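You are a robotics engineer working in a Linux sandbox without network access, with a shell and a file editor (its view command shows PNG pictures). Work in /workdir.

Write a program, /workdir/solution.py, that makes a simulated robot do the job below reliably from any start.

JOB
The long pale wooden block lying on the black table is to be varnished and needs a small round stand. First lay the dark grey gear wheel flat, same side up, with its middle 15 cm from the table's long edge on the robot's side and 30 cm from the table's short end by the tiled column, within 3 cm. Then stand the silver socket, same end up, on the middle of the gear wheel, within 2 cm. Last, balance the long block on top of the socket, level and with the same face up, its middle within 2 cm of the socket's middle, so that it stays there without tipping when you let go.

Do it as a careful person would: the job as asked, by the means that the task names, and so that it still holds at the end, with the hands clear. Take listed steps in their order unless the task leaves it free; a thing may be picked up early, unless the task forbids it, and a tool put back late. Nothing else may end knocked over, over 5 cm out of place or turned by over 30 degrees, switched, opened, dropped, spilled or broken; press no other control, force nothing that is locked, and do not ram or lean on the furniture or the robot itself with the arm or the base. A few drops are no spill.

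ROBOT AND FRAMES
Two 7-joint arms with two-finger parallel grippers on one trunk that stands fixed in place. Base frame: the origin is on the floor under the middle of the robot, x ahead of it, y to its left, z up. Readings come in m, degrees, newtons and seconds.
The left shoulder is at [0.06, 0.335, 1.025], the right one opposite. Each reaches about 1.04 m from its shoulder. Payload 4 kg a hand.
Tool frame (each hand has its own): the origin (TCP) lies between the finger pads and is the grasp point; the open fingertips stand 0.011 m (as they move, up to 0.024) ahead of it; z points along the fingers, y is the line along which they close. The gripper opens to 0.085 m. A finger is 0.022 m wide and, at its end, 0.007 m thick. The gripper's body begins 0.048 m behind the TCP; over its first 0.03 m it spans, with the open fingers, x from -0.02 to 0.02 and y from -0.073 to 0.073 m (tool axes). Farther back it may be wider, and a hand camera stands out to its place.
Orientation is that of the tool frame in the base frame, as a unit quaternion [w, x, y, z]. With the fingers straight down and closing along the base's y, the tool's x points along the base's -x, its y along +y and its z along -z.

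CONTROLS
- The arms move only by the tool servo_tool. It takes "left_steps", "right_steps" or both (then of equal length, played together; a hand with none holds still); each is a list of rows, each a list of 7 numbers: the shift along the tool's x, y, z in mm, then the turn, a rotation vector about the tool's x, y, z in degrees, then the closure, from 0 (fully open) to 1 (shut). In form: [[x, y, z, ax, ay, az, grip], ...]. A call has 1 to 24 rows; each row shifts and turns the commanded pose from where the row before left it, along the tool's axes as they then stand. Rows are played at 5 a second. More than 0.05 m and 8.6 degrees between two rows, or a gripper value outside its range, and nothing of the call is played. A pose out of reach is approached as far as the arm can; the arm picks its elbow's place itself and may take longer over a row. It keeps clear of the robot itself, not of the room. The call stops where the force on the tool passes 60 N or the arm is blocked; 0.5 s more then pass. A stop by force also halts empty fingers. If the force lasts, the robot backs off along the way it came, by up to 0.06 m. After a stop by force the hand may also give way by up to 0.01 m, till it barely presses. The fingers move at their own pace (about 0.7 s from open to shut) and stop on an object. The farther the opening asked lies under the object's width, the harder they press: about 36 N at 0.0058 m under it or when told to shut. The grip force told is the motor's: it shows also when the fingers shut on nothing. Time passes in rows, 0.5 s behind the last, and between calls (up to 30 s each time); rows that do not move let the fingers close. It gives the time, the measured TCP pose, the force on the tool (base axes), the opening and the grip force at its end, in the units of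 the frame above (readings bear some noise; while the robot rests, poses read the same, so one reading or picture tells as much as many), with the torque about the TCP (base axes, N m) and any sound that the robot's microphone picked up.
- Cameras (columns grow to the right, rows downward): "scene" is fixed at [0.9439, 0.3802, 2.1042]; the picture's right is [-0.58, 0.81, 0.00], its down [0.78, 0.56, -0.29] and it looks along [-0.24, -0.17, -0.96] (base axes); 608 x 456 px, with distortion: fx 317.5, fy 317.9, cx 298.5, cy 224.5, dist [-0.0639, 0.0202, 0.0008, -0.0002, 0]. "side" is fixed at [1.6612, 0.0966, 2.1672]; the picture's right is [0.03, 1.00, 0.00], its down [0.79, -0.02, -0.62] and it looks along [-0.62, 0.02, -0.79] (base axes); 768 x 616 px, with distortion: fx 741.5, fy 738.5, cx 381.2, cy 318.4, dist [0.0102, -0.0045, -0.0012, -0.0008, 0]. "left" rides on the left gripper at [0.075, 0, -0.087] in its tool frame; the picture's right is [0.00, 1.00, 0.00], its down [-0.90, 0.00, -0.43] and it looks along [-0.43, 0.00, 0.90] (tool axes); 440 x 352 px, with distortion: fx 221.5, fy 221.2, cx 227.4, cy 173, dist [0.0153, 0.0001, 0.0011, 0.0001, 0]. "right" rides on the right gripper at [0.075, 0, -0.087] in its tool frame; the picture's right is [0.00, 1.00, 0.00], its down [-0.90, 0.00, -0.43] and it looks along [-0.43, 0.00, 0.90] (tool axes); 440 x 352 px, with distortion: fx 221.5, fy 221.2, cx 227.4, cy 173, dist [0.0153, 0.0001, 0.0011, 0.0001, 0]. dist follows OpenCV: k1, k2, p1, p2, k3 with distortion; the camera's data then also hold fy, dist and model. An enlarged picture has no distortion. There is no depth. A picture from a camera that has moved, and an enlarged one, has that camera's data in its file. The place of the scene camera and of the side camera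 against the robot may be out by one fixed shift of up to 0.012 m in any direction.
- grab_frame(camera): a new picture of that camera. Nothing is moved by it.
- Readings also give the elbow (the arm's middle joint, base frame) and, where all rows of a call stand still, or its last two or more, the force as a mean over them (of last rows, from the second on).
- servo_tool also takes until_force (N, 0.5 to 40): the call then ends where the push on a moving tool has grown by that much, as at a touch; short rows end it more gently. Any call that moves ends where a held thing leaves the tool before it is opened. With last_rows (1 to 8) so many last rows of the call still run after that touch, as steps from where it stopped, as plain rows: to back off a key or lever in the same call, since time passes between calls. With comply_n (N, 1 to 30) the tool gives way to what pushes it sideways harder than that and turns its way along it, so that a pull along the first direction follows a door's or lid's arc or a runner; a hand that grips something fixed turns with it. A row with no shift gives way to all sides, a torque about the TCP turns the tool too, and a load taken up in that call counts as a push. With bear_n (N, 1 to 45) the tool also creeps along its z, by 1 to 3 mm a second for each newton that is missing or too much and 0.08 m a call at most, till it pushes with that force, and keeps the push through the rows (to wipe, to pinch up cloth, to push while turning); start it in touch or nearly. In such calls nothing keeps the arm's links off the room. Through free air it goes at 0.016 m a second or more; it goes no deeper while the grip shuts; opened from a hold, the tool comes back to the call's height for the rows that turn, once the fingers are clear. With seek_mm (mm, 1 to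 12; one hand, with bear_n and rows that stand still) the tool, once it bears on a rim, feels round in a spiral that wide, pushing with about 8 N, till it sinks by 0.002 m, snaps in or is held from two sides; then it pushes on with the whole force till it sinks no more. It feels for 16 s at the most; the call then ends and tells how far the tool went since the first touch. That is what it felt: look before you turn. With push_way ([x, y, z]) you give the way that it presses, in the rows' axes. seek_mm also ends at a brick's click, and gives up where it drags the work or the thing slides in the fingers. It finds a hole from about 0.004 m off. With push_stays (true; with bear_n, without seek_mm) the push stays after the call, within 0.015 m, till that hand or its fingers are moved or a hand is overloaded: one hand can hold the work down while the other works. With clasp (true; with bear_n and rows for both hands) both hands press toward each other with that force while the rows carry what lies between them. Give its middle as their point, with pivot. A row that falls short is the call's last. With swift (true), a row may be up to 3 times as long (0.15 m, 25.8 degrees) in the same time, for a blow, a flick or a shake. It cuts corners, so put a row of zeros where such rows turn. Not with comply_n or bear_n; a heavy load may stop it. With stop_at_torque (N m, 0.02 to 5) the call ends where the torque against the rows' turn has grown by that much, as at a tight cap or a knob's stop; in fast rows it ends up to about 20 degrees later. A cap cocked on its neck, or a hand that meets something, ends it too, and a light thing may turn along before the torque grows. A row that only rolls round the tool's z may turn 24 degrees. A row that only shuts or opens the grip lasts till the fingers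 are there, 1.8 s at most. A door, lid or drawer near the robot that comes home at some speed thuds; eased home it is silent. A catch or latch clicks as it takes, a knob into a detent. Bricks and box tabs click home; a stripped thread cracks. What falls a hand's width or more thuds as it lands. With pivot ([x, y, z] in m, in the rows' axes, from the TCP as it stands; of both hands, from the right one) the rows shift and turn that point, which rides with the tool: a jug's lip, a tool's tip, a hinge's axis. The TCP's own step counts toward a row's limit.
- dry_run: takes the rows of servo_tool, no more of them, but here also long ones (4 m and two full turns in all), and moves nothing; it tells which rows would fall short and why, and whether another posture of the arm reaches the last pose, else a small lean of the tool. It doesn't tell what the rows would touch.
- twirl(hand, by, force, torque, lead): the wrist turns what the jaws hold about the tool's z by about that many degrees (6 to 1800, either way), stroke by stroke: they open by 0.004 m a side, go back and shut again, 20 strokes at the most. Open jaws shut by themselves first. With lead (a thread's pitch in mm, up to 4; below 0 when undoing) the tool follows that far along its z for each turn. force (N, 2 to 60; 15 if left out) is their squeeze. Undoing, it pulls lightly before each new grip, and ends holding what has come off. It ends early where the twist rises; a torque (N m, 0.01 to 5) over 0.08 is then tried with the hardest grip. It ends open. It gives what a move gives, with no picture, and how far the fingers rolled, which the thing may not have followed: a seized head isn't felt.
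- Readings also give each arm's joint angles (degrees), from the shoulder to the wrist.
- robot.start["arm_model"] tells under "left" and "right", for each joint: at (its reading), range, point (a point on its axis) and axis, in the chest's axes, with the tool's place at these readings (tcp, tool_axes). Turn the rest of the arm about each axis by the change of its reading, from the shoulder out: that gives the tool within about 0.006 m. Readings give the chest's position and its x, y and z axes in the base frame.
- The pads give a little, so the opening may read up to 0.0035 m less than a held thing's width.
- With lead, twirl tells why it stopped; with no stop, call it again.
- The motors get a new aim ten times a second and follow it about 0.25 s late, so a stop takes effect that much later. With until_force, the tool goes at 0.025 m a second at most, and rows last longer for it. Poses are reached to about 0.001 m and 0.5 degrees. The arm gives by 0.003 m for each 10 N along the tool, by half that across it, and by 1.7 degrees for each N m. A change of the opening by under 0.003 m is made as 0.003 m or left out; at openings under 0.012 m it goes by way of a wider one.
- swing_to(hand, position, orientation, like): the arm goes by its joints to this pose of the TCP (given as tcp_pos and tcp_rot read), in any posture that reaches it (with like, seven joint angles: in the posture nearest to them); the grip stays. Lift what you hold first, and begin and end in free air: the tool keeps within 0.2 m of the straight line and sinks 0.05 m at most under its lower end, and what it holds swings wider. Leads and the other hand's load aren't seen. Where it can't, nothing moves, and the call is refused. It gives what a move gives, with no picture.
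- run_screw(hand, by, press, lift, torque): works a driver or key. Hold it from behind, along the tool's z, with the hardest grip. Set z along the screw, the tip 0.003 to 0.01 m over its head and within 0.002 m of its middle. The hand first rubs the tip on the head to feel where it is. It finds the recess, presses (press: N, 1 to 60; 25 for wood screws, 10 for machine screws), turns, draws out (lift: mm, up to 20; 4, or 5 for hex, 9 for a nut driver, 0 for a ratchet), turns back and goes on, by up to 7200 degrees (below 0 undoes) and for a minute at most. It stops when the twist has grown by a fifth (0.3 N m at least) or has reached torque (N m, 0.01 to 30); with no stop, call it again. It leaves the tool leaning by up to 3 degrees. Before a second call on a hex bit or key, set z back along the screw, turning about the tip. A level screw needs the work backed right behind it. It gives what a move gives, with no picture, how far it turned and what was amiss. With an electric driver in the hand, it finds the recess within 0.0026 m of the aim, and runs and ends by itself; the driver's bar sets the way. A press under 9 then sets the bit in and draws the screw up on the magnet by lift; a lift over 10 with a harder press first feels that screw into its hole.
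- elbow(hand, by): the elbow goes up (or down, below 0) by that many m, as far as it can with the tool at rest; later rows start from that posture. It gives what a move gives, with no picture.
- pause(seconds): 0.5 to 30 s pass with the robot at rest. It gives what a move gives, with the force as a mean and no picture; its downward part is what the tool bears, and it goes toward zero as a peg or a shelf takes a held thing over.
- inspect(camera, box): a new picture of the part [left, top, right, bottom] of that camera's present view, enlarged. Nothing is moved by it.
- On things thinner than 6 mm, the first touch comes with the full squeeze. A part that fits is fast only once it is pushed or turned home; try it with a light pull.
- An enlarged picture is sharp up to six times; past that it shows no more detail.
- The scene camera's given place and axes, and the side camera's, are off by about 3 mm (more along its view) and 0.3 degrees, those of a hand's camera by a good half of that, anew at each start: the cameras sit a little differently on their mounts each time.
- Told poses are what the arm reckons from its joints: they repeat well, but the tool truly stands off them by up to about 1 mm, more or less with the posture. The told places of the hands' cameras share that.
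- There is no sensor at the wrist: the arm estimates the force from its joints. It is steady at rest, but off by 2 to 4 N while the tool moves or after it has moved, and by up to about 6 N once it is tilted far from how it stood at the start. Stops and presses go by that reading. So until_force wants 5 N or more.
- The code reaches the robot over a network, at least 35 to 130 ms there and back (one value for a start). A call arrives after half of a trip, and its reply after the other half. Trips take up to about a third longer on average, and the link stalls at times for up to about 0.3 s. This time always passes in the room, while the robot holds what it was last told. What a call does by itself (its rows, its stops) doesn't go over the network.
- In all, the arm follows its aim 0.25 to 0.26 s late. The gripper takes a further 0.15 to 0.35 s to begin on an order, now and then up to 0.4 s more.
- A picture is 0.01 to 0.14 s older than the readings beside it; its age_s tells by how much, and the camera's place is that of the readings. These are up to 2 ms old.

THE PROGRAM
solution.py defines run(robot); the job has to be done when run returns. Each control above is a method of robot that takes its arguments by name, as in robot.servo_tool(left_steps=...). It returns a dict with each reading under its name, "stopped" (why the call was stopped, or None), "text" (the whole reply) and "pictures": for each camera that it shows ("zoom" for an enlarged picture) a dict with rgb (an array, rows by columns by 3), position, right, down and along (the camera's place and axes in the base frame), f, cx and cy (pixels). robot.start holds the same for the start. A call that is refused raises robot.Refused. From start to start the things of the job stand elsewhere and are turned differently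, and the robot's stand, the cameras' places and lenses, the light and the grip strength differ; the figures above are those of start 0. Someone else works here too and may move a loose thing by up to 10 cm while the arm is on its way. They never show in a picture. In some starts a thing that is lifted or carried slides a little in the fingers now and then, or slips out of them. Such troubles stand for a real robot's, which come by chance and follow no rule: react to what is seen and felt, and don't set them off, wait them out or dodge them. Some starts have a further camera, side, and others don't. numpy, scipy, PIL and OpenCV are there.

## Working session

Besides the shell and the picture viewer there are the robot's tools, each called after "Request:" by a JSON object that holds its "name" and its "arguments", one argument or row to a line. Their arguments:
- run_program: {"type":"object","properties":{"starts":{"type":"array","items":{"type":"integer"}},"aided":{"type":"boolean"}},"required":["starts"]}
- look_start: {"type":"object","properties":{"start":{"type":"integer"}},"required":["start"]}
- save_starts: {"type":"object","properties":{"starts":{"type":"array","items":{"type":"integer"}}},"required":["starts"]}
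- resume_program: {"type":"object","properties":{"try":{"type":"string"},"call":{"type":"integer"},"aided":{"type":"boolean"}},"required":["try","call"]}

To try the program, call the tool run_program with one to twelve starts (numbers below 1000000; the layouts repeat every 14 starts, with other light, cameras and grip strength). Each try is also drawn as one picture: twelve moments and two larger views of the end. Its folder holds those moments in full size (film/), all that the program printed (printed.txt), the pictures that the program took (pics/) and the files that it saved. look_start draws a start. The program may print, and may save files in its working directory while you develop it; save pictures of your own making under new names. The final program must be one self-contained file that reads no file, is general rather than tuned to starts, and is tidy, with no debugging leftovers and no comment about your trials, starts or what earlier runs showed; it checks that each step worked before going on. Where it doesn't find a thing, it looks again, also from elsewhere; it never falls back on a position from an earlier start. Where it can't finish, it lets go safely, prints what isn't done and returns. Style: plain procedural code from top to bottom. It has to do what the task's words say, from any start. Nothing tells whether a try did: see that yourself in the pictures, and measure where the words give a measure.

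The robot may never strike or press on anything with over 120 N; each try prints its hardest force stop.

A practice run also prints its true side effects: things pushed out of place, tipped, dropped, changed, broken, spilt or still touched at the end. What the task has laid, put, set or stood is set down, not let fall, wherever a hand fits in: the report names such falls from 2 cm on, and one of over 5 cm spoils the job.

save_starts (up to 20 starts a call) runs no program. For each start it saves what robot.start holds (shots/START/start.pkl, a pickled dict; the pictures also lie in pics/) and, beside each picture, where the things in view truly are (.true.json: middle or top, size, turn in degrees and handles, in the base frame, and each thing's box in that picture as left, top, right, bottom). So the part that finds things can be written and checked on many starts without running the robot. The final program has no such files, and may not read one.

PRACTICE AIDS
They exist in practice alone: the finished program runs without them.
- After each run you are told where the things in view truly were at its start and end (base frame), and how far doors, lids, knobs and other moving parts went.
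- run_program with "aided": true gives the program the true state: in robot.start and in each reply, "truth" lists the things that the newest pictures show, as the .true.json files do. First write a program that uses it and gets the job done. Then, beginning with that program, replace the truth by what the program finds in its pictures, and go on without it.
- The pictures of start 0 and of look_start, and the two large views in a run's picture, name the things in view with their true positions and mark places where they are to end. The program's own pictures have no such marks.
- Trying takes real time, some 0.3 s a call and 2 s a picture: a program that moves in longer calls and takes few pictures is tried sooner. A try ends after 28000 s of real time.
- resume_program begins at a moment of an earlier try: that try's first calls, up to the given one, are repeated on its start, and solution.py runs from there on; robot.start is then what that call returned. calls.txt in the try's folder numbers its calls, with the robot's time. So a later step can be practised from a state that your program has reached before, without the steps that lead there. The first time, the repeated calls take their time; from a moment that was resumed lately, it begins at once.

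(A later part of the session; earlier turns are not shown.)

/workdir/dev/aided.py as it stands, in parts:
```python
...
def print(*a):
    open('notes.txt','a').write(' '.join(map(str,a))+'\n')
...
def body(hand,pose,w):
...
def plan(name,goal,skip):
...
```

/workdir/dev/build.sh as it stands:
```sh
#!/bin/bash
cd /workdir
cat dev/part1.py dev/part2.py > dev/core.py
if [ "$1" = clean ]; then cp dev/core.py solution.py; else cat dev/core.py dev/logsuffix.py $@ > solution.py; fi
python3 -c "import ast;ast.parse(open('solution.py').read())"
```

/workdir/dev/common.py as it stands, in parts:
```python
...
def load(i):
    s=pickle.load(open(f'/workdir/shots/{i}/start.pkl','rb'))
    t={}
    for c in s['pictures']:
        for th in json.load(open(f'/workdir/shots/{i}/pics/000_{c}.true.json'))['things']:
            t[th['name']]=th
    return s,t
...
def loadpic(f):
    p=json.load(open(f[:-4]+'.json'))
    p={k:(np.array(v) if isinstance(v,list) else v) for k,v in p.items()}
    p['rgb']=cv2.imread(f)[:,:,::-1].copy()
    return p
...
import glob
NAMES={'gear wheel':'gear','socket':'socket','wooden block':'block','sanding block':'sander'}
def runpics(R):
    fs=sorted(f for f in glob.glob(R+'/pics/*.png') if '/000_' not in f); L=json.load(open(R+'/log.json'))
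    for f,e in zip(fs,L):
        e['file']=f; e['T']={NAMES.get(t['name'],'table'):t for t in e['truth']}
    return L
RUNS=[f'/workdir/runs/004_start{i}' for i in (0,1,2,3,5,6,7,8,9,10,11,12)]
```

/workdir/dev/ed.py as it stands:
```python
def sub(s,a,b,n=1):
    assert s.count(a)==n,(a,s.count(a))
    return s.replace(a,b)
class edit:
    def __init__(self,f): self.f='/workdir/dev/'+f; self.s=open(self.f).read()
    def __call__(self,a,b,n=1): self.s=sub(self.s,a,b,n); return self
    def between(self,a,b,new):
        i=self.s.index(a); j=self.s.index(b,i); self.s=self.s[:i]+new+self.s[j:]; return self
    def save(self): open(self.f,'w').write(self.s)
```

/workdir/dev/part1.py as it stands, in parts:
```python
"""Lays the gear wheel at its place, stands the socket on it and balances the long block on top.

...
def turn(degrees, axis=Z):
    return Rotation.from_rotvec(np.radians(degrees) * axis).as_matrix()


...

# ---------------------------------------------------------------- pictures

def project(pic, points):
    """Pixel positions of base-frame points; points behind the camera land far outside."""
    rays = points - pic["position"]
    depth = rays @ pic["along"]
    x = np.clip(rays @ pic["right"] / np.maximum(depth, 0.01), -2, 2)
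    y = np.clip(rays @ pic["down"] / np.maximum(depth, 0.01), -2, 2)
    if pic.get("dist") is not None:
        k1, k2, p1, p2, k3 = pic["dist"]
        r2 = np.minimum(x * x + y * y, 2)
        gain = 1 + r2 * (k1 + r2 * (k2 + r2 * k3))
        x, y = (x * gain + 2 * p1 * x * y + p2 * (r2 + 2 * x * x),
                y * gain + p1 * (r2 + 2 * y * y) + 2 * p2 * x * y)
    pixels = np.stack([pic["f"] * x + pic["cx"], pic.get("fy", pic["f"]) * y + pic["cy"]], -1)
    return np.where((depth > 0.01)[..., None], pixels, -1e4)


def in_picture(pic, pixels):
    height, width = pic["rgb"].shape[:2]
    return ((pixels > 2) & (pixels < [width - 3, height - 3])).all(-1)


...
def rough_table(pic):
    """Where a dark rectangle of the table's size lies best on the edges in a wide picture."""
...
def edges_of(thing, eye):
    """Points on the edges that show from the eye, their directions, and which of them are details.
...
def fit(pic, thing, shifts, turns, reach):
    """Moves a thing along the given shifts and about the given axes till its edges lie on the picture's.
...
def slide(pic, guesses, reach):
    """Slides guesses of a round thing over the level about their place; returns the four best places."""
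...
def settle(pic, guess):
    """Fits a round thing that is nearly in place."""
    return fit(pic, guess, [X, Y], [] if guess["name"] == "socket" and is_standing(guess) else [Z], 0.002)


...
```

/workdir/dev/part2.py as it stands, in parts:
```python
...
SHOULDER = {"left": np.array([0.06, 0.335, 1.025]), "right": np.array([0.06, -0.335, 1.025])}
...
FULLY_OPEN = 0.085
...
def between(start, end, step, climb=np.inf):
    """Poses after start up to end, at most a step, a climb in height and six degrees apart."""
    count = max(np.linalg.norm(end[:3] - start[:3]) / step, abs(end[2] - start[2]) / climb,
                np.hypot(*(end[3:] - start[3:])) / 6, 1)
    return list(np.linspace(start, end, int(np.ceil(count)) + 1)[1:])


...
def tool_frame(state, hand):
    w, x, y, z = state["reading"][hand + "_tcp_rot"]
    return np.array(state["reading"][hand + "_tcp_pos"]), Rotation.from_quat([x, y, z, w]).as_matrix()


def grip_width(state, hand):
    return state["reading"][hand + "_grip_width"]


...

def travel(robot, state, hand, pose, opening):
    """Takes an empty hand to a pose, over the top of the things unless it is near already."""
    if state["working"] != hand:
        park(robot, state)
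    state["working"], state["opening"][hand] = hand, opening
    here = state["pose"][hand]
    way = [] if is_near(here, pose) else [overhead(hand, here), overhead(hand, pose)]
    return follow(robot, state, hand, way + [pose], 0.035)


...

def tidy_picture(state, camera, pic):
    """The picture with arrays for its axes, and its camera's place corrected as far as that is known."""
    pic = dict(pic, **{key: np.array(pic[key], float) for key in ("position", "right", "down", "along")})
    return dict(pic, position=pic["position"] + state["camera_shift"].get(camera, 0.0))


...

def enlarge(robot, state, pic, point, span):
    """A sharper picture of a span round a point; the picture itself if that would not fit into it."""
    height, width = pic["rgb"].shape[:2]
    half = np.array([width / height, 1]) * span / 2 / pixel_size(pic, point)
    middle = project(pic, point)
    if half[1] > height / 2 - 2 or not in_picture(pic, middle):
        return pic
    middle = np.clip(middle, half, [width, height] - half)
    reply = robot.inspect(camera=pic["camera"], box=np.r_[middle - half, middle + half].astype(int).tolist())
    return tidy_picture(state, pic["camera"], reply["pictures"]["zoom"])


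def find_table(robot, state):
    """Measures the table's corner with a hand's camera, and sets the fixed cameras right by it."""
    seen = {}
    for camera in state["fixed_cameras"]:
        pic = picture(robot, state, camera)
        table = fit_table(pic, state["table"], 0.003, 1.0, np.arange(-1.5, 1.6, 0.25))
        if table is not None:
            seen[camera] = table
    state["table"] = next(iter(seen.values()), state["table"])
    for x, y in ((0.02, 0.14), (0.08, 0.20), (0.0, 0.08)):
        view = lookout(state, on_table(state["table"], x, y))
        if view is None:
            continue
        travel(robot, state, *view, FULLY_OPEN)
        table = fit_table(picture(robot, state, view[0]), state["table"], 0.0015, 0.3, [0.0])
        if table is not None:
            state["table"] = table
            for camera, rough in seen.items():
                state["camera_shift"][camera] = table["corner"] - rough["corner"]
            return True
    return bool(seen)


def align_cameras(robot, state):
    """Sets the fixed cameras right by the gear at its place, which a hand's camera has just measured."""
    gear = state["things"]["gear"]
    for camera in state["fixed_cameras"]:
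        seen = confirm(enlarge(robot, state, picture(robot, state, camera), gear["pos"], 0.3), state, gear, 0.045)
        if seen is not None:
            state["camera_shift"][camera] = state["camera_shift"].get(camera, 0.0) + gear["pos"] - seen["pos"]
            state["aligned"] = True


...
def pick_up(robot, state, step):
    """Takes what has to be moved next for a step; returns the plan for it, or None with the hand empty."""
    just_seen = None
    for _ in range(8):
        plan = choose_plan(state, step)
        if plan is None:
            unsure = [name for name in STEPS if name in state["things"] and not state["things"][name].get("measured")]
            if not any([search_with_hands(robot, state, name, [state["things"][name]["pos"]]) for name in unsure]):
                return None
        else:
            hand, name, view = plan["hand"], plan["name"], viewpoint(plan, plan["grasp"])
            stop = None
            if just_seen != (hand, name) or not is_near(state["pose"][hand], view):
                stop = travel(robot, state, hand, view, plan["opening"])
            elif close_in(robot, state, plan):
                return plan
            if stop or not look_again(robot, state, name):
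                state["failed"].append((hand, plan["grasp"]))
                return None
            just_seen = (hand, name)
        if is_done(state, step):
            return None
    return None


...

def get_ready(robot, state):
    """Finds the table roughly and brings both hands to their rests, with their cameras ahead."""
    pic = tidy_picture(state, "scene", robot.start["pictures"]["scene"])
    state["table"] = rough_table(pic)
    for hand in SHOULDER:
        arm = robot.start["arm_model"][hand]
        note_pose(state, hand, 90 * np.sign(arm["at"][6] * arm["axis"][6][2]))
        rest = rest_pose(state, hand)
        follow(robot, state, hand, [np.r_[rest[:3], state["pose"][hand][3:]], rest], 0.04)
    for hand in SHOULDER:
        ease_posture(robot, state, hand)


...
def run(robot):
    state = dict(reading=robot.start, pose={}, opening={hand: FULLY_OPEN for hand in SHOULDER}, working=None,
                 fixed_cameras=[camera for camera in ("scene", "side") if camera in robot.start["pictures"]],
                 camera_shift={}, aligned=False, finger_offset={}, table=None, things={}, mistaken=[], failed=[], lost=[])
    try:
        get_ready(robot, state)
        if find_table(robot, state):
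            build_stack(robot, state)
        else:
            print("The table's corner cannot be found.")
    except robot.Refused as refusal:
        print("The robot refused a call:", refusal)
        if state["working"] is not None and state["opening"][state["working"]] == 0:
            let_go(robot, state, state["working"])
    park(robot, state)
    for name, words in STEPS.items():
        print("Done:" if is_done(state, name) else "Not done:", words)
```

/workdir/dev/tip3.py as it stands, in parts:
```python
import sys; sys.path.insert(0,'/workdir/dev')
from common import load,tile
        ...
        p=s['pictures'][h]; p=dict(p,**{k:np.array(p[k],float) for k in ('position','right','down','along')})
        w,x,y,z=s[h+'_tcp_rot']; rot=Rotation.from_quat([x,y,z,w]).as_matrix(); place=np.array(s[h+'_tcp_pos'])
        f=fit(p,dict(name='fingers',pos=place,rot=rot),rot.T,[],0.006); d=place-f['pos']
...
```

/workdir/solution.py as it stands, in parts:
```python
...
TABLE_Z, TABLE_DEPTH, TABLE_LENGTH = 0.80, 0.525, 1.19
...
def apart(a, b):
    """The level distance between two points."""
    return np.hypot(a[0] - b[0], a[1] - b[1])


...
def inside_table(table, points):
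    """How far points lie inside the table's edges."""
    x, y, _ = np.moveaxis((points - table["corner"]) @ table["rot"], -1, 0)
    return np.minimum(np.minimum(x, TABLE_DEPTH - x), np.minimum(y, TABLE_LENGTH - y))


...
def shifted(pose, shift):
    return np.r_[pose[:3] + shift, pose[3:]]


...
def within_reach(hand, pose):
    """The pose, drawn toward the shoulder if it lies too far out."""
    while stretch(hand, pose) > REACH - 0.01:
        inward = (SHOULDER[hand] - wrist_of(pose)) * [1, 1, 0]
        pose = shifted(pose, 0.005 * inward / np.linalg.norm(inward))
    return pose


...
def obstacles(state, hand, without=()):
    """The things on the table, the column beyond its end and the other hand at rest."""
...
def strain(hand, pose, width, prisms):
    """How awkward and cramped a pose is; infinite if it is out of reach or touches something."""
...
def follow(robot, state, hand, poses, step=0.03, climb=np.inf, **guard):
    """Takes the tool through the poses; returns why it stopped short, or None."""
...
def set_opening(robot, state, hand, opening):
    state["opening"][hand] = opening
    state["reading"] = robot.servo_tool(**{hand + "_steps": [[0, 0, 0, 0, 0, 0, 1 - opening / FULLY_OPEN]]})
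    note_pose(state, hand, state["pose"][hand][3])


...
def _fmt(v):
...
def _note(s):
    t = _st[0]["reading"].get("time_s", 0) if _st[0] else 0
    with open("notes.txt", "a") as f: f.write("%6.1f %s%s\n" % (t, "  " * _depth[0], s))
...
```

```bash
cd /workdir/dev && cat > tip4.py <<'E'
import sys; sys.path.insert(0,'/workdir/dev')
from common import load,tile,loadpic,runpics,RUNS
from part1 import *
from collections import defaultdict
np.set_printoptions(suppress=True,precision=2,linewidth=200)
N={'gear wheel':'gear','socket':'socket','wooden block':'block'}
E=defaultdict(list)
def frame(p):
    y=p['right']; a=np.arctan2(0.43,0.90)
    z=np.cos(a)*p['along']-np.sin(a)*p['down']; x=np.cross(y,z); rot=np.c_[x,y,z]
    return p['position']-rot@[0.075,0,-0.087],rot
def ev(tag,p,place,rot,d,T):
    for n,(c,yaw) in T.items():
        c=np.array(c,float)+[0,0,0.002*(n=='gear')]; tr=dict(name=n,pos=c,rot=turn(yaw))
        px=project(p,edges_of(tr,p['position'])[0])
        if not in_picture(p,px).all() or px[:,1].max()>300: continue
        out=[]
        for sh in (0*d,d):
            q=dict(p,position=p['position']+sh)
            g=fit(q,tr,[X,Y],[Z],0.01) if n=='block' else settle(q,slide(q,[tr],0.01)[0])
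            out+=list(((g['pos']-c)@rot*1000)[:2])
        if g['outline']>0.8 and g['details']>0.6: E[tag,n].append(out+[1000*np.linalg.norm(c-p['position'])])
for i in range(0,80):
    s,t=load(i)
    for h in ('left','right'):
        p=s['pictures'][h]; p=dict(p,**{k:np.array(p[k],float) for k in ('position','right','down','along')})
        w,x,y,z=s[h+'_tcp_rot']; rot=Rotation.from_quat([x,y,z,w]).as_matrix(); place=np.array(s[h+'_tcp_pos'])
        if i==0: print(frame(p)[0]-place, frame(p)[1]-rot)
        f=fit(p,dict(name='fingers',pos=place,rot=rot),rot.T,[],0.006); d=place-f['pos']
        ev('start '+h,p,place,rot,d,{n:(t[k].get('centre',t[k].get('middle')),t[k].get('yaw',t[k].get('turn'))) for k,n in N.items() if k in t})
for R in RUNS:
    for e in runpics(R):
        if e['zoom'] or not ('left' in e['file'] or 'right' in e['file']): continue
        p=loadpic(e['file']); place,rot=frame(p)
        f=fit(p,dict(name='fingers',pos=place,rot=rot),rot.T,[],0.006); d=place-f['pos']
        if f['outline']>0.85 and f['details']>0.7:
            ev('run',p,place,rot,d,{n:(t['centre'],t['yaw']) for n,t in e['T'].items() if n in N.values()})
for k in sorted(E): a=np.array(E[k]); print(k,len(a),'mean',a.mean(0),'sd',a.std(0),'max',np.abs(a).max(0))
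E
python3 tip4.py
```

```text
[-0.  0.  0.] [[-0.  0.  0.]
 [ 0.  0.  0.]
 [-0.  0. -0.]]
[-0.  0.  0.] [[-0. -0.  0.]
 [-0.  0.  0.]
 [-0.  0. -0.]]
('run', 'block') 11 mean [  1.18  -0.69   0.67  -0.56 296.59] sd [2.52 1.04 1.11 0.54 0.81] max [  5.95   2.46   2.29   1.44 297.75]
('run', 'gear') 11 mean [  0.01  -1.75   0.47  -0.4  200.3 ] sd [ 0.85  1.06  0.49  0.69 26.12] max [  1.69   3.22   1.29   1.61 210.37]
('run', 'socket') 2 mean [  1.02  -2.53   0.92  -0.4  220.99] sd [ 0.09  0.96  0.2   0.1  15.63] max [  1.1    3.49   1.13   0.5  236.62]
('start left', 'block') 71 mean [  2.13  -1.38   2.08  -1.18 443.49] sd [ 2.01  2.05  1.23  1.31 59.65] max [ 10.02   6.56   6.96   4.69 620.11]
('start left', 'socket') 14 mean [  2.39   1.11   2.39   1.62 562.41] sd [ 3.02  2.73  1.44  2.18 52.65] max [  9.23   6.55   5.95   6.3  644.05]
('start right', 'gear') 6 mean [  1.92  -0.45   2.22  -0.67 423.44] sd [ 2.9   1.18  1.74  0.79 31.93] max [  4.96   2.61   4.88   1.79 477.04]
('start right', 'socket') 11 mean [  1.98  -1.5    2.13  -1.16 503.77] sd [ 1.45  1.9   1.82  0.92 70.8 ] max [  4.23   5.57   5.62   2.93 653.15]
```

```bash
cd /workdir/dev && cat > tip5.py <<'E'
import sys,glob; sys.path.insert(0,'/workdir/dev')
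from common import loadpic
from part1 import *
np.set_printoptions(suppress=True,precision=1,linewidth=220)
def frame(p):
    y=p['right']; a=np.arctan2(0.43,0.90)
    z=np.cos(a)*p['along']-np.sin(a)*p['down']; x=np.cross(y,z); rot=np.c_[x,y,z]
    return p['position']-rot@[0.075,0,-0.087],rot
for R in sorted(glob.glob('/workdir/runs/018_*')+glob.glob('/workdir/runs/014_*')):
  for h in ('left','right'):
    out=[]
    for fn in sorted(glob.glob(R+'/pics/*_%s.png'%h)):
        p=loadpic(fn); place,rot=frame(p)
        f=fit(p,dict(name='fingers',pos=place,rot=rot),rot.T,[],0.006); d=(place-f['pos'])@np.c_[p['right'],p['down'],p['along']]*1000
        out.append([*d,f['score']])
    a=np.array(out); g=a[:,3]>0.85; ref=np.median(a[g,:3],0)
    print(R[-12:],h,ref,'maxdev',np.abs(a[g,:3]-ref).max(0),'scores',(a[:9,3]*100).astype(int))
E
python3 tip5.py
```

```text
014_start113 left [-1.6  0.  -2.6] maxdev [0.1 0.2 0.2] scores [89 93 94 94 28 29 77]
014_start113 right [-1.5  1.3  1.3] maxdev [0.  0.1 0.1] scores [96 54 94 95 96 93 36 40 39]
014_start122 left [-0.3  0.5  1.3] maxdev [0. 0. 0.] scores [96]
014_start122 right [-0.9 -0.7 -0.1] maxdev [0.1 0.1 0.5] scores [96 60 95 96 97 93 82 95 56]
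014_start124 left [-0.7 -1.   1.1] maxdev [0.1 0.  0.1] scores [94 24 22 32  8 12 44 79 94]
014_start124 right [2.1 1.8 0.3] maxdev [0.1 0.1 0.2] scores [92 53 93 93 94 86]
numpy/_core/fromnumeric.py:3860: RuntimeWarning: Mean of empty slice.
  return _methods._mean(a, axis=axis, dtype=dtype,
numpy/_core/_methods.py:136: RuntimeWarning: invalid value encountered in divide
  ret = um.true_divide(
Traceback (most recent call last):
  File "/workdir/dev/tip5.py", line 17, in <module>
    print(R[-12:],h,ref,'maxdev',np.abs(a[g,:3]-ref).max(0),'scores',(a[:9,3]*100).astype(int))
                                 ~~~~~~~~~~~~~~~~~~~~~~~^^^
ValueError: zero-size array to reduction operation maximum which has no identity
```

```bash
cd /workdir/dev && sed -i "s/    a=np.array(out); g=a\[:,3\]>0.85; ref/    a=np.array(out); g=a[:,3]>min(0.85,a[:,3].max()-0.1); ref/" tip5.py && python3 tip5.py
```

```text
014_start113 left [-1.6  0.  -2.6] maxdev [0.1 0.2 0.2] scores [89 93 94 94 28 29 77]
014_start113 right [-1.5  1.3  1.3] maxdev [0.  0.1 0.1] scores [96 54 94 95 96 93 36 40 39]
014_start122 left [-0.3  0.5  1.3] maxdev [0. 0. 0.] scores [96]
014_start122 right [-0.9 -0.7 -0.1] maxdev [0.1 0.1 0.5] scores [96 60 95 96 97 93 82 95 56]
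014_start124 left [-0.7 -1.   1.1] maxdev [0.1 0.  0.1] scores [94 24 22 32  8 12 44 79 94]
014_start124 right [2.1 1.8 0.3] maxdev [0.1 0.1 0.2] scores [92 53 93 93 94 86]
014_start125 left [0.8 0.7 1.6] maxdev [0. 0. 0.] scores [81 29 31 44 11 22 33]
014_start125 right [1.  0.6 0.4] maxdev [0.1 0.1 0. ] scores [95 60 87 88 92 51 71 71 68]
014_start126 left [ 0.9 -0.8  2.1] maxdev [0. 0. 0.] scores [94 36 34 32  5 11 38]
014_start126 right [ 0.3 -0.3 -0.8] maxdev [0.  0.  0.2] scores [94 53 48 50 48 49 50 58 55]
014_start127 left [-2.4  1.1 -0.6] maxdev [0.1 0.1 0.1] scores [95 91 96 96 31 32 74]
014_start127 right [-0.4 -0.2 -2.4] maxdev [0.1 0.1 0.2] scores [95 63 93 94 96 88 40 37 35]
014_start128 left [ 0.2 -0.5  3.7] maxdev [0. 0. 0.] scores [95]
014_start128 right [-0.1 -0.1  0.8] maxdev [0.1 0.1 0.2] scores [74 54 78 83 83 79 80 90 61]
014_start129 left [ 1.3 -0.7  2.7] maxdev [0.1 0.1 0.1] scores [95 33 30 27  2  2 36 91 94]
014_start129 right [-0.1 -0.1 -0.9] maxdev [0.  0.1 0.1] scores [92 48 80 80 83 61 66 81 58]
014_start130 left [-0.3 -0.6  1.4] maxdev [0. 0. 0.] scores [82 14 15 13 20 24 15]
014_start130 right [ 0.2 -1.   0.1] maxdev [0.  0.  0.1] scores [76 63 81 87 82 62 59 90 66]
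014_start131 left [ 1.6 -0.3  5.8] maxdev [0. 0. 0.] scores [95 46 45 42 25 27 44]
014_start131 right [0.5 1.7 0.1] maxdev [0. 0. 0.] scores [94 57 70 65 76 70 69 80 58]
014_start132 left [-0.1  0.3  3.3] maxdev [0.  0.  0.2] scores [94 72 73 89 68 94 95 94 32]
014_start132 right [ 1.4 -0.6  1.7] maxdev [0. 0. 0.] scores [95 61 30 30 24 14 14 30]
014_start133 left [-0.2  2.   3.8] maxdev [0.1 0.  0.2] scores [96 91 96 92 31 30 90]
014_start133 right [0.7 0.7 0.5] maxdev [0. 0. 0.] scores [97 62 61 60 82 68 69 75 69]
018_start124 left [-0.7 -1.1  0.5] maxdev [0.1 0.1 0.5] scores [94 54 65 53 63 24 22 30 14]
018_start124 right [2.1 1.8 0.3] maxdev [0.1 0.1 0.2] scores [92 52 93 93 94 77 86 91]
018_start128 left [ 0.2 -0.5  3.7] maxdev [0. 0. 0.] scores [95 34 33 30  1  1 33]
018_start128 right [-0.  -0.1  0.8] maxdev [0.  0.1 0.2] scores [74 56 79 83 83 82 85 90 61]
018_start133 left [-0.2  2.   3.8] maxdev [0.1 0.  0.2] scores [96 96 96 94 30 31 81 80 80]
018_start133 right [0.7 0.7 0.5] maxdev [0. 0. 0.] scores [97 62 59 57 78 57 32 35 34]
018_start134 left [-1.4  0.5  0.8] maxdev [0. 0. 0.] scores [96]
018_start134 right [1.3 0.9 4.7] maxdev [0.  0.  0.2] scores [82 62 67 64 73 74 39 36 36]
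018_start135 left [ 1.   0.5 -7. ] maxdev [0.2 0.2 0.6] scores [97 41 36 32 19 17 33 88 94]
018_start135 right [-0.   0.8  1.3] maxdev [0.  0.1 0.1] scores [96 61 90 92 94 71]
018_start136 left [-0.1 -0.9 -2.2] maxdev [0. 0. 0.] scores [93]
018_start136 right [-1.  -1.1  1.9] maxdev [0.  0.1 0.1] scores [96 62 96 97 97 94 41 37 40]
018_start137 left [-0.1 -0.1  1.2] maxdev [0.1 0.1 0.3] scores [96 91 95 96 31 31 83]
018_start137 right [0.4 1.7 3.9] maxdev [0. 0. 0.] scores [95 56 67 63 57 67 36 36 34]
018_start138 left [ 1.9  0.7 -1. ] maxdev [0.  0.  0.1] scores [96 72 68 71 62 25 33 46 24]
018_start138 right [ 0.  -1.3 -2.5] maxdev [0.  0.  0.1] scores [96 58 97 97 97 75 88 92]
018_start139 left [ 1.4 -0.2 -1.1] maxdev [0. 0. 0.] scores [81]
018_start139 right [ 0.6 -0.8  1.1] maxdev [0.  0.2 0.3] scores [91 56 81 79 91 85 84 92 50]
018_start140 left [ 0.5 -0.2  3.2] maxdev [0. 0. 0.] scores [95 35 32 32 24 19 36]
018_start140 right [ 0.  -0.2 -2.6] maxdev [0.  0.  0.1] scores [96 61 54 55 59 56 59 70 62]
018_start141 left [ 0.3 -2.6  0.5] maxdev [0.  0.1 0.2] scores [95 93 96 96 32 33 77]
018_start141 right [ 0.4  0.1 -1. ] maxdev [0.1 0.2 0.3] scores [96 63 94 94 96 88 36 40 37]
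018_start142 left [ 0.3 -0.1  1.9] maxdev [0. 0. 0.] scores [83 32 30 28  3  4 36]
018_start142 right [3.3 1.6 2. ] maxdev [0.1 0.  0.1] scores [92 43 81 82 90 78 83 91 43]
```

```bash
cd /workdir/dev && awk '$1+0>=118 && $1+0<=172' ../runs/018_start135/notes.txt | grep -v "ease_posture\|(call" | cut -c1-215 | head -60; python3 - <<'E'
from ed import *
e=edit('part2.py')
e.between('def tidy_picture(','def enlarge(','''def tidy_picture(pic, shift=0.0):
    """The picture with arrays for its axes, and with its camera's place corrected by a shift."""
    pic = dict(pic, **{key: np.array(pic[key], float) for key in ("position", "right", "down", "along")})
    return dict(pic, position=pic["position"] + shift, shift=shift)


def note_mounting(state, hand, pic):
    """Measures by the open fingers how far a hand's camera sits from its told place; the clearest measure is kept."""
    if grip_width(state, hand) > FULLY_OPEN - 0.002:
        place, rot = tool_frame(state, hand)
        fingers = fit(tidy_picture(pic), dict(name="fingers", pos=place, rot=rot), rot.T, [], 0.006)
        if fingers["score"] > state["mounting"][hand]["score"]:
            state["mounting"][hand] = dict(score=fingers["score"], shift=(place - fingers["pos"]) @ rot)


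def picture(robot, state, camera):
    """A new picture; that of a hand's camera is cut off above the gripper's body."""
    pic = dict(robot.grab_frame(camera=camera)["pictures"][camera], camera=camera)
    if camera not in SHOULDER:
        return tidy_picture(pic, state["camera_shift"][camera])
    note_mounting(state, camera, pic)
    place, rot = tool_frame(state, camera)
    last_row = int(project(tidy_picture(pic), place + rot @ [0.015, 0, -0.048])[1])
    return tidy_picture(dict(pic, rgb=pic["rgb"][:last_row]), rot @ state["mounting"][camera]["shift"])


''')
e('''    return tidy_picture(state, pic["camera"], reply["pictures"]["zoom"])''','''    return tidy_picture(reply["pictures"]["zoom"], pic["shift"])''')
e('''    for camera in state["fixed_cameras"]:''','''    for camera in state["camera_shift"]:''',3)
e('''state["camera_shift"][camera] = state["camera_shift"].get(camera, 0.0) + gear["pos"] - seen["pos"]''','''state["camera_shift"][camera] = state["camera_shift"][camera] + gear["pos"] - seen["pos"]''')
e('''    pic = tidy_picture(state, "scene", robot.start["pictures"]["scene"])
    state["table"] = rough_table(pic)
    for hand in SHOULDER:
        arm =''','''    state["table"] = rough_table(tidy_picture(robot.start["pictures"]["scene"]))
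    for hand in SHOULDER:
        note_mounting(state, hand, robot.start["pictures"][hand])
    for hand in SHOULDER:
        arm =''')
e.between('''    state = dict(reading=robot.start''','''    try:
        get_ready''','''    state = dict(reading=robot.start, pose={}, opening={hand: FULLY_OPEN for hand in SHOULDER}, working=None,
                 camera_shift={camera: np.zeros(3) for camera in ("scene", "side") if camera in robot.start["pictures"]},
                 mounting={hand: dict(score=0.7, shift=np.zeros(3)) for hand in SHOULDER}, aligned=False,
                 table=None, things={}, mistaken=[], failed=[], lost=[])
''')
e('''def travel(robot, state, hand, pose, opening):
    """Takes an empty hand to a pose''','''def travel(robot, state, hand, pose):
    """Takes an open hand to a pose''')
e('''    state["working"], state["opening"][hand] = hand, opening
''','''    state["working"], state["opening"][hand] = hand, FULLY_OPEN
''')
e('travel(robot, state, *view, FULLY_OPEN)','travel(robot, state, *view)',2)
e('travel(robot, state, hand, view, plan["opening"])','travel(robot, state, hand, view)')
e.save()
E
grep -n "camera_shift\|fixed_cameras\|finger_offset\|tidy_picture" part2.py part1.py; ./build.sh
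```

```text
 118.6     - follow(left, [[0.7363 0.2671 0.913 -92. 20.]], 0.0150) = None at [0.7357 0.2675 0.913 -92. 20.2] w=0.0853 gf=0.1 F=[-2.9, -0.1, -1.3] J=[-14, 66, -46, 32, 21, 88, 84] psi=-44 lb=86 [0.0s]
 118.6       fit block([0.7357 0.2383 0.825] hd 88.0 up [0. 0. 1.] match=0.94 outline=0.96 details=0.00 measured=1.00)
 118.6     - confirm(block([0.7352 0.2384 0.825] hd 88.0 up [0. 0. 1.] match=0.94 outline=0.96 details=0.74 measured=1.00), 0.0100) = block([0.7357 0.2383 0.825] hd 88.0 up [0. 0. 1.] match=0.94 outline=0.96 details
 122.7     - follow(left, [[0.7353 0.2398 0.8378 -92. 20.]], 0.0050) = None at [0.7338 0.2393 0.8383 -92. 20.2] w=0.0853 gf=0.2 F=[-0.5, 0.9, -0.5] J=[-14, 69, -45, 41, 22, 77, 82] psi=-43 lb=75 [0.0s]
 122.7       fit block([0.734 0.2384 0.825] hd 88.0 up [0. 0. 1.] match=0.94 outline=0.49 details=0.00 measured=1.00)
 122.7     - confirm(block([0.7352 0.2384 0.825] hd 88.0 up [0. 0. 1.] match=0.94 outline=0.96 details=0.74 measured=1.00), 0.0120) = None  [0.0s]
 125.9     - follow(left, [[0.7343 0.2531 0.8758 -92. 20.2], [0.7069 0.2802 1.0138 -92. 20.]], 0.0150) = None at [0.7076 0.2796 1.0144 -92. 19.6] w=0.0853 gf=0.0 F=[-1.3, -0.7, -0.3] J=[-14, 58, -45, 29, 18, 97, 83]
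 125.9   < close_in() = False  [0.1s]
 125.9   > look_again(block)
 125.9     - find_block([0.7352 0.2384 0.825], 0.1400) = block([0.7351 0.2385 0.825] hd 88.0 up [0. 0. 1.] match=0.72 outline=0.97 details=0.66)  [0.3s]
 125.9   < look_again() = True  [0.3s]
 125.9   - choose_plan(block) = plan(left block goal=True open=0.085 grasp=[0.7351 0.24 0.8378 -92. 20.] place=[0.6872 -0.0715 0.9018 -40. 20.] cost=11.3 off=[-0.003 -0. 0.0125])  [0.2s]
 125.9   > close_in(plan(left block goal=True open=0.085 grasp=[0.7351 0.24 0.8378 -92. 20.] place=[0.6872 -0.0715 0.9018 -40. 20.] cost=11.3 off=[-0.003 -0. 0.0125]))
 128.7     - follow(left, [[0.7361 0.2673 0.913 -92. 20.]], 0.0150) = None at [0.7355 0.2672 0.912 -92. 20.2] w=0.0853 gf=0.1 F=[-1.1, -0.3, -3.1] J=[-14, 66, -46, 32, 21, 88, 84] psi=-44 lb=86 [0.0s]
 128.7       fit block([0.7356 0.2385 0.825] hd 88.0 up [0. 0. 1.] match=0.72 outline=0.96 details=0.00 measured=1.00)
 128.7     - confirm(block([0.7351 0.2385 0.825] hd 88.0 up [0. 0. 1.] match=0.72 outline=0.97 details=0.66 measured=1.00), 0.0100) = block([0.7356 0.2385 0.825] hd 88.0 up [0. 0. 1.] match=0.72 outline=0.96 details
 132.6     - follow(left, [[0.7351 0.24 0.8378 -92. 20.]], 0.0050) = None at [0.7348 0.2405 0.8391 -92.1 20.] w=0.0853 gf=0.1 F=[-0.7, -0.9, 0.1] J=[-14, 69, -44, 42, 21, 76, 82] psi=-43 lb=75 [0.0s]
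 132.6       fit block([0.737 0.2385 0.825] hd 87.8 up [0. 0. 1.] match=0.72 outline=0.50 details=0.00 measured=1.00)
 132.6     - confirm(block([0.7351 0.2385 0.825] hd 88.0 up [0. 0. 1.] match=0.72 outline=0.97 details=0.66 measured=1.00), 0.0120) = None  [0.0s]
 135.8     - follow(left, [[0.7353 0.2542 0.8767 -92.1 20.], [0.7067 0.2804 1.0138 -92. 20.]], 0.0150) = None at [0.7061 0.2803 1.0138 -92.1 19.7] w=0.0853 gf=0.1 F=[0.2, -0.6, -3.1] J=[-14, 58, -45, 29, 18, 98, 83]
 135.8   < close_in() = False  [0.1s]
 135.8   > look_again(block)
 135.8     - find_block([0.7351 0.2385 0.825], 0.1400) = block([0.7349 0.239 0.825] hd 87.9 up [0. 0. 1.] match=0.94 outline=0.97 details=0.66)  [0.3s]
 135.8   < look_again() = True  [0.3s]
 135.8   - choose_plan(block) = plan(left block goal=True open=0.085 grasp=[0.7346 0.2376 0.8378 80.9 20.] place=[0.687 -0.072 0.9018 -20. 20.] cost=12.9 off=[-0.003 0. 0.0125])  [0.2s]
 143.8   - follow(left, [[0.7061 0.2803 1.0138 -92.1 19.7], [0.6857 0.2111 1.0138 80.9 20.], [0.6857 0.2111 1.0138 80.9 20.]], 0.0350) = None at [0.6857 0.2112 1.0131 80.8 20.] w=0.0853 gf=0.2 F=[-2.2, -0.7, -3.9] J
 143.8   > look_again(block)
 143.8     - find_block([0.7349 0.239 0.825], 0.1400) = block([0.734 0.2359 0.825] hd 88.1 up [0. 0. 1.] match=0.74 outline=0.97 details=0.71)  [0.3s]
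 143.8   < look_again() = True  [0.3s]
 143.8   - choose_plan(block) = plan(left block goal=True open=0.085 grasp=[0.7338 0.2345 0.8378 81.1 20.] place=[0.687 -0.072 0.9018 -20. 20.] cost=11.9 off=[-0.003 -0. 0.0125])  [0.2s]
 143.8   > close_in(plan(left block goal=True open=0.085 grasp=[0.7338 0.2345 0.8378 81.1 20.] place=[0.687 -0.072 0.9018 -20. 20.] cost=11.9 off=[-0.003 -0. 0.0125]))
 146.6     - follow(left, [[0.7296 0.2074 0.913 81.1 20.]], 0.0150) = None at [0.7304 0.2082 0.9133 81.3 20.3] w=0.0853 gf=0.0 F=[-1.3, 0.1, -1.6] J=[21, 64, 8, 28, 13, 92, -98] psi=4 lb=92 [0.0s]
 146.6       fit block([0.7357 0.2338 0.825] hd 87.9 up [0. 0. 1.] match=0.74 outline=0.96 details=0.96 measured=1.00)
 146.6     - confirm(block([0.734 0.2359 0.825] hd 88.1 up [0. 0. 1.] match=0.74 outline=0.97 details=0.71 measured=1.00), 0.0100) = block([0.7357 0.2338 0.825] hd 87.9 up [0. 0. 1.] match=0.74 outline=0.96 details=
 150.4     - follow(left, [[0.7338 0.2345 0.8378 81.1 20.]], 0.0050) = None at [0.7341 0.2331 0.8376 80.8 19.7] w=0.0853 gf=0.1 F=[-1.3, 3.8, -2.0] J=[18, 65, 5, 39, 16, 79, -100] psi=3 lb=79 [0.0s]
 150.4       fit block([0.7349 0.2358 0.825] hd 86.0 up [0. 0. 1.] match=0.74 outline=0.51 details=0.00 measured=1.00)
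 150.4     - confirm(block([0.734 0.2359 0.825] hd 88.1 up [0. 0. 1.] match=0.74 outline=0.97 details=0.71 measured=1.00), 0.0120) = None  [0.0s]
 154.4     - follow(left, [[0.7319 0.2198 0.8753 80.8 19.7], [0.6851 0.2082 1.0138 81.1 20.]], 0.0150) = None at [0.6863 0.2078 1.0131 81.3 20.3] w=0.0853 gf=0.1 F=[-1.1, 3.1, -3.6] J=[22, 53, 6, 32, 15, 98, -98] ps
 154.4   < close_in() = False  [0.1s]
 154.4   > look_again(block)
 154.4     - find_block([0.734 0.2359 0.825], 0.1400) = block([0.7341 0.2359 0.825] hd 88.0 up [0. 0. 1.] match=0.91 outline=0.97 details=0.70)  [0.3s]
 154.4   < look_again() = True  [0.3s]
 154.4   - choose_plan(block) = plan(left block goal=True open=0.085 grasp=[0.7339 0.2383 0.8381 -85. 35.] place=[0.6868 -0.0706 0.9021 -50. 35.] cost=13.5 off=[-0.0055 0. 0.0121])  [0.2s]
 162.2   - follow(left, [[0.6863 0.2078 1.0131 81.3 20.3], [0.7286 0.2978 1.0127 -85. 35.], [0.7286 0.2978 1.0127 -85. 35.]], 0.0350) = None at [0.7295 0.2978 1.0125 -84.8 35.] w=0.0853 gf=0.1 F=[0.5, 1.4, -1.4] J=[
 162.2   > look_again(block)
 162.2     - find_block([0.7341 0.2359 0.825], 0.1400) = block([0.736 0.2342 0.825] hd 88.0 up [0. 0. 1.] match=0.73 outline=0.96 details=0.71)  [0.3s]
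 162.2   < look_again() = True  [0.3s]
 162.2   - choose_plan(block) = plan(left block goal=True open=0.085 grasp=[0.7358 0.2366 0.8381 -85. 35.] place=[0.6868 -0.0706 0.9021 -50. 35.] cost=12.5 off=[-0.0055 0. 0.0121])  [0.2s]
 162.2   > close_in(plan(left block goal=True open=0.085 grasp=[0.7358 0.2366 0.8381 -85. 35.] place=[0.6868 -0.0706 0.9021 -50. 35.] cost=12.5 off=[-0.0055 0. 0.0121]))
 165.1     - follow(left, [[0.7329 0.2703 0.9106 -85. 35.]], 0.0150) = None at [0.7322 0.2707 0.9103 -85.3 35.] w=0.0853 gf=0.1 F=[-0.2, -1.4, -2.4] J=[-25, 68, -56, 43, 16, 78, 81] psi=-53 lb=77 [0.0s]
 165.1       fit block([0.7359 0.2399 0.825] hd 88.0 up [0. 0. 1.] match=0.73 outline=0.97 details=0.97 measured=1.00)
 165.1     - confirm(block([0.736 0.2342 0.825] hd 88.0 up [0. 0. 1.] match=0.73 outline=0.96 details=0.71 measured=1.00), 0.0100) = block([0.7359 0.2399 0.825] hd 88.0 up [0. 0. 1.] match=0.73 outline=0.97 details=
 169.7     - follow(left, [[0.7358 0.2366 0.8381 -85. 35.]], 0.0050) = None at [0.7354 0.2368 0.8394 -85. 35.] w=0.0853 gf=0.2 F=[-0.7, -0.8, -0.6] J=[-24, 72, -54, 49, 17, 68, 81] psi=-52 lb=67 [0.0s]
 169.7       fit block([0.7347 0.2418 0.825] hd 88.9 up [0. 0. 1.] match=0.73 outline=0.78 details=0.96 measured=1.00)
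 169.7     - confirm(block([0.736 0.2342 0.825] hd 88.0 up [0. 0. 1.] match=0.73 outline=0.96 details=0.71 measured=1.00), 0.0120) = block([0.7347 0.2418 0.825] hd 88.9 up [0. 0. 1.] match=0.73 outline=0.78 details=
 169.7     - lengthwise_shift(left, block([0.736 0.2342 0.825] hd 88.0 up [0. 0. 1.] match=0.73 outline=0.96 details=0.71 measured=1.00)) = 0.0000  [0.0s]
 171.8     - set_opening(left, 0.0000) = None w=0.0598 gf=21.4 [0.0s]
 171.8   < close_in() = True  [0.1s]
 171.8 < pick_up() = plan(left block goal=True open=0.085 grasp=[0.7358 0.2366 0.8381 -85. 35.] place=[0.6868 -0.0706 0.9021 -50. 35.] cost=12.5 off=[-0.0055 0. 0.0121])  [3.7s]
 171.8 > deliver(plan(left block goal=True open=0.085 grasp=[0.7358 0.2366 0.8381 -85. 35.] place=[0.6868 -0.0706 0.9021 -50. 35.] cost=12.5 off=[-0.0055 0. 0.0121]))
part2.py:477:def tidy_picture(pic, shift=0.0):
part2.py:487:        fingers = fit(tidy_picture(pic), dict(name="fingers", pos=place, rot=rot), rot.T, [], 0.006)
part2.py:496:        return tidy_picture(pic, state["camera_shift"][camera])
part2.py:499:    last_row = int(project(tidy_picture(pic), place + rot @ [0.015, 0, -0.048])[1])
part2.py:500:    return tidy_picture(dict(pic, rgb=pic["rgb"][:last_row]), rot @ state["mounting"][camera]["shift"])
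part2.py:512:    return tidy_picture(reply["pictures"]["zoom"], pic["shift"])
part2.py:518:    for camera in state["camera_shift"]:
part2.py:533:                state["camera_shift"][camera] = table["corner"] - rough["corner"]
part2.py:541:    for camera in state["camera_shift"]:
part2.py:544:            state["camera_shift"][camera] = state["camera_shift"][camera] + gear["pos"] - seen["pos"]
part2.py:605:        for camera in state["camera_shift"]:
part2.py:822:    state["table"] = rough_table(tidy_picture(robot.start["pictures"]["scene"]))
part2.py:850:                 camera_shift={camera: np.zeros(3) for camera in ("scene", "side") if camera in robot.start["pictures"]},
```

```bash
cd /workdir && cat > dev/exp5.py <<'E'


# practice only: lay the socket on its side once, and hide the side camera
_deliver = deliver
_tipped = []
def deliver(robot, state, plan):
    if plan["name"] != "socket" or _tipped:
        return _deliver(robot, state, plan)
    _tipped.append(1)
    hand = plan["hand"]; rng = np.random.default_rng(int(abs(robot.start["left_tcp_pos"][1]) * 1e4))
    gear = state["things"]["gear"]["pos"]
    prisms = obstacles(state, hand, ("socket",))
    best = None
    for k in range(4000):
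        spot = np.r_[gear[:2] + rng.uniform(-0.13, 0.13, 2), TABLE_Z + 0.036]
        pose = np.r_[spot, rng.uniform(-70, 70), plan["grasp"][4] + (55 if plan["grasp"][4] < 15 else -55)]
        if apart(spot, gear) > 0.085 and inside_table(state["table"], spot) > 0.09 and strain(hand, pose, 0.085, prisms) < 30:
            best = pose; break
    _note("TIP %s" % _fmt(best))
    if best is None: return _deliver(robot, state, plan)
    here = state["pose"][hand]
    follow(robot, state, hand, [within_reach(hand, shifted(here, 0.09 * Z)), shifted(best, 0.08 * Z), best], 0.015)
    set_opening(robot, state, hand, 0.085)
    follow(robot, state, hand, [shifted(best, 0.09 * Z)], 0.015)
    state["things"]["socket"] = dict(name="socket", pos=np.r_[best[:2], TABLE_Z + 0.019], rot=np.eye(3))
_run0 = _run
def _run(robot):
    _tipped.clear()
    robot.start = dict(robot.start, pictures={k: v for k, v in robot.start["pictures"].items() if k != "side"})
    _run0(robot)
E
dev/build.sh dev/exp5.py && tail -3 solution.py
```

```text
    _tipped.clear()
    robot.start = dict(robot.start, pictures={k: v for k, v in robot.start["pictures"].items() if k != "side"})
    _run0(robot)
```

Request:
{"name": "run_program", "arguments": {
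  "starts": [128,135,136,137,141,138]
}}

```text
start 128: the program ran to its end; ended at 102 s after 63 calls; force stops 0; side effects: none; picture: runs/019_start128/film.png
truly, at the start (base frame, m): gear wheel middle [0.902, -0.229, 0.811], turned -15.0 degrees; far black table top top [0.798, 0.165, 0.8], turned 0.0 degrees; socket middle [0.803, 0.097, 0.819], turned 46.0 degrees; wooden block middle [0.625, 0.215, 0.825], turned 88.0 degrees
truly, at the end (base frame, m): gear wheel middle [0.684, -0.127, 0.811], turned 35.0 degrees; far black table top top [0.798, 0.165, 0.8], turned 0.0 degrees; socket middle [0.718, 0.056, 0.819], turned 50.0 degrees; wooden block middle [0.625, 0.215, 0.825], turned 88.0 degrees
The robot refused a call: row 1 steps farther than a row can; nothing moved
Done: the gear wheel laid at its place
Not done: the socket stood on the gear wheel
Not done: the long block balanced on the socket

start 135: the program ran to its end; ended at 109 s after 66 calls; force stops 0; side effects: none; picture: runs/019_start135/film.png
truly, at the start (base frame, m): gear wheel middle [0.911, -0.222, 0.811], turned 16.0 degrees; far black table top top [0.797, 0.215, 0.8], turned 0.0 degrees; socket middle [0.953, 0.031, 0.819], turned 157.0 degrees; wooden block middle [0.736, 0.237, 0.825], turned 88.0 degrees
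truly, at the end (base frame, m): gear wheel middle [0.689, -0.076, 0.811], turned -15.0 degrees; far black table top top [0.797, 0.215, 0.8], turned 0.0 degrees; socket middle [0.836, 0.031, 0.819], turned -171.0 degrees; wooden block middle [0.736, 0.237, 0.825], turned 88.0 degrees
The robot refused a call: row 1 steps farther than a row can; nothing moved
Done: the gear wheel laid at its place
Not done: the socket stood on the gear wheel
Not done: the long block balanced on the socket

start 136: the program ran to its end; ended at 241 s after 153 calls; force stops 0; side effects: none; picture: runs/019_start136/film.png
truly, at the start (base frame, m): gear wheel middle [0.94, -0.314, 0.811], turned 33.0 degrees; far black table top top [0.747, 0.165, 0.8], turned 0.0 degrees; socket middle [0.629, -0.232, 0.819], turned -139.0 degrees; wooden block middle [0.528, 0.034, 0.825], turned 88.0 degrees
truly, at the end (base frame, m): gear wheel middle [0.638, -0.129, 0.811], turned 3.0 degrees; far black table top top [0.747, 0.165, 0.8], turned 0.0 degrees; socket middle [0.636, -0.132, 0.845], turned 38.0 degrees; wooden block middle [0.636, -0.134, 0.889], turned 51.0 degrees
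Done: the gear wheel laid at its place
Done: the socket stood on the gear wheel
Done: the long block balanced on the socket

start 137: the program ran to its end; ended at 95 s after 59 calls; force stops 0; side effects: none; picture: runs/019_start137/film.png
truly, at the start (base frame, m): gear wheel middle [0.545, -0.17, 0.811], turned -155.0 degrees; far black table top top [0.748, 0.165, 0.8], turned 0.0 degrees; socket middle [0.755, -0.093, 0.819], turned 120.0 degrees; wooden block middle [0.763, 0.121, 0.825], turned 88.0 degrees
truly, at the end (base frame, m): gear wheel middle [0.634, -0.125, 0.811], turned -155.0 degrees; far black table top top [0.748, 0.165, 0.8], turned 0.0 degrees; socket middle [0.684, -0.07, 0.819], turned 97.0 degrees; wooden block middle [0.763, 0.121, 0.825], turned 88.0 degrees
The robot refused a call: row 1 steps farther than a row can; nothing moved
Done: the gear wheel laid at its place
Not done: the socket stood on the gear wheel
Not done: the long block balanced on the socket

start 141: the program ran to its end; ended at 272 s after 175 calls; force stops 0; side effects: none; picture: runs/019_start141/film.png
truly, at the start (base frame, m): gear wheel middle [0.925, -0.289, 0.811], turned -4.0 degrees; far black table top top [0.747, 0.165, 0.8], turned 0.0 degrees; socket middle [0.618, -0.221, 0.819], turned -142.0 degrees; wooden block middle [0.624, 0.19, 0.825], turned 88.0 degrees
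truly, at the end (base frame, m): gear wheel middle [0.635, -0.124, 0.811], turned -34.0 degrees; far black table top top [0.747, 0.165, 0.8], turned 0.0 degrees; socket middle [0.636, -0.126, 0.845], turned 35.0 degrees; wooden block middle [0.637, -0.124, 0.889], turned 140.0 degrees
Done: the gear wheel laid at its place
Done: the socket stood on the gear wheel
Done: the long block balanced on the socket

start 138: the program ran to its end; ended at 239 s after 166 calls; force stops 0; side effects: none; picture: runs/019_start138/film.png
truly, at the start (base frame, m): gear wheel middle [0.886, -0.125, 0.811], turned -76.0 degrees; far black table top top [0.697, 0.365, 0.8], turned 0.0 degrees; socket middle [0.862, -0.01, 0.819], turned -156.0 degrees; wooden block middle [0.701, 0.207, 0.825], turned 88.0 degrees
truly, at the end (base frame, m): gear wheel middle [0.585, 0.075, 0.811], turned -62.0 degrees; far black table top top [0.697, 0.365, 0.8], turned 0.0 degrees; socket middle [0.584, 0.076, 0.845], turned 156.0 degrees; wooden block middle [0.584, 0.078, 0.889], turned 130.0 degrees
Done: the gear wheel laid at its place
Done: the socket stood on the gear wheel
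Done: the long block balanced on the socket
```

```bash
cd /workdir && python3 dev/chk.py 019; for s in 128 137; do grep -n -A42 "TIP" runs/019_start$s/notes.txt | grep -v "ease_posture\|(call.*\(grab\|inspect\)" | cut -c1-260; echo; done
```

```text
019_start128 right gear |left socket 
019_start135 right gear |left socket 
019_start136 right gear |right socket |right socket SPARE|left socket |right block 
019_start137 right gear |right socket 
019_start138 right gear |42.1 SLIP|46.1 set_down!|62.0 close_in!|left gear |78.4 SLIP|82.8 set_down!|left gear |left socket |131.6 SLIP|left socket |left block 
019_start141 right gear |right socket |120.3 REACH|120.3 pick_up!|right socket SPARE|left socket |left block 
111:  78.4 TIP [0.6302 -0.0071 0.836 47.7 -30.]
112-  82.1 > let_go(left)
113-  82.9   - set_opening(left, 0.0000) = None w=0.0384 gf=25.8 [0.0s]
114-  88.3     (call 58 stopped: stopped in row 20 (left hand): the force on the tool changed by as much as was asked; the commanded pose now lies on the row's line, as far along as the tool got | )
115-  93.0   - follow(left, [[0.7296 0.0565 0.81 6.9 3.3]], 0.0020) = hand): the force on the tool changed by as much as was asked at [0.7302 0.056 0.8376 6.9 3.5] w=0.0384 gf=25.8 F=[1.2, 1.4, 0.6] J=[21, 70, -10, 24, 11, 83, -32] psi=-13 lb=83 [0.0s]
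116-  94.2   - set_opening(left, 0.0584) = None w=0.0588 gf=0.1 [0.0s]
117-  95.8   - follow(left, [[0.7083 0.0635 0.8975 6.9 3.5]], 0.0150) = None at [0.7085 0.0641 0.8973 6.9 3.5] w=0.0588 gf=0.0 F=[0.7, 1.1, -2.0] J=[21, 62, -10, 31, 11, 84, -33] psi=-11 lb=84 [0.0s]
118-  97.0   - set_opening(left, 0.0850) = None w=0.0852 gf=0.1 [0.0s]
119-  97.0 < let_go() = None  [0.0s]
120-  98.2 - follow(left, [[0.6811 0.0759 0.98 6.9 3.4]]) = None at [0.6806 0.0758 0.9792 6.9 3.4] w=0.0852 gf=0.1 F=[0.8, 0.8, -0.4] J=[20, 54, -10, 33, 10, 90, -33] psi=-11 lb=90 [0.0s]
121- 102.0 - follow(left, [[0.3937 0.4 1.06 0. 0.]], 0.0400) = None at [0.3944 0.4002 1.061 0.2292 -0.2292] w=0.0852 gf=0.1 F=[1.1, 1.0, -0.4] J=[-18, 5, -7, 98, 1, 77, 11] psi=-1 lb=77 [0.0s]

102:  71.4 TIP [0.5854 -0.0282 0.836 -57.5 -40.]
103-  74.9 > let_go(right)
104-  75.7   - set_opening(right, 0.0000) = None w=0.0388 gf=42.8 [0.0s]
105-  81.3     (call 54 stopped: stopped in row 22 (right hand): the force on the tool changed by as much as was asked; the commanded pose now lies on the row's line, as far along as the tool got | )
106-  86.3   - follow(right, [[0.6923 -0.0701 0.81 -1.3741 -4.7]], 0.0020) = hand): the force on the tool changed by as much as was asked at [0.6931 -0.0691 0.8352 -1.4887 -4.6] w=0.0388 gf=42.7 F=[1.2, 0.0, 0.1] J=[20, 70, -6, 25, 4, 89, -24] psi=9 lb=90 [0.0
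107-  87.5   - set_opening(right, 0.0588) = None w=0.0588 gf=0.1 [0.0s]
108-  89.0   - follow(right, [[0.674 -0.0791 0.8952 -1.4887 -4.6]], 0.0150) = None at [0.6746 -0.0795 0.8953 -1.4888 -4.5] w=0.0588 gf=0.0 F=[-0.4, -0.9, 0.2] J=[20, 62, -7, 31, 4, 91, -25] psi=8 lb=91 [0.0s]
109-  90.4   - set_opening(right, 0.0850) = None w=0.0852 gf=0.1 [0.0s]
110-  90.4 < let_go() = None  [0.0s]
111-  91.7 - follow(right, [[0.6461 -0.0904 0.98 -1.4887 -4.6]]) = None at [0.6455 -0.0906 0.9801 -1.4888 -4.5] w=0.0852 gf=0.1 F=[-0.3, 0.2, -1.6] J=[20, 54, -7, 32, 4, 97, -25] psi=8 lb=98 [0.0s]
112-  94.9 - follow(right, [[0.4 -0.335 1.06 0. 0.]], 0.0400) = None at [0.4005 -0.3352 1.0598 0.2292 -0.1146] w=0.0852 gf=0.0 F=[0.6, -0.1, -1.6] J=[-5, 5, -5, 99, 0, 76, 1] psi=1 lb=76 [0.0s]
```

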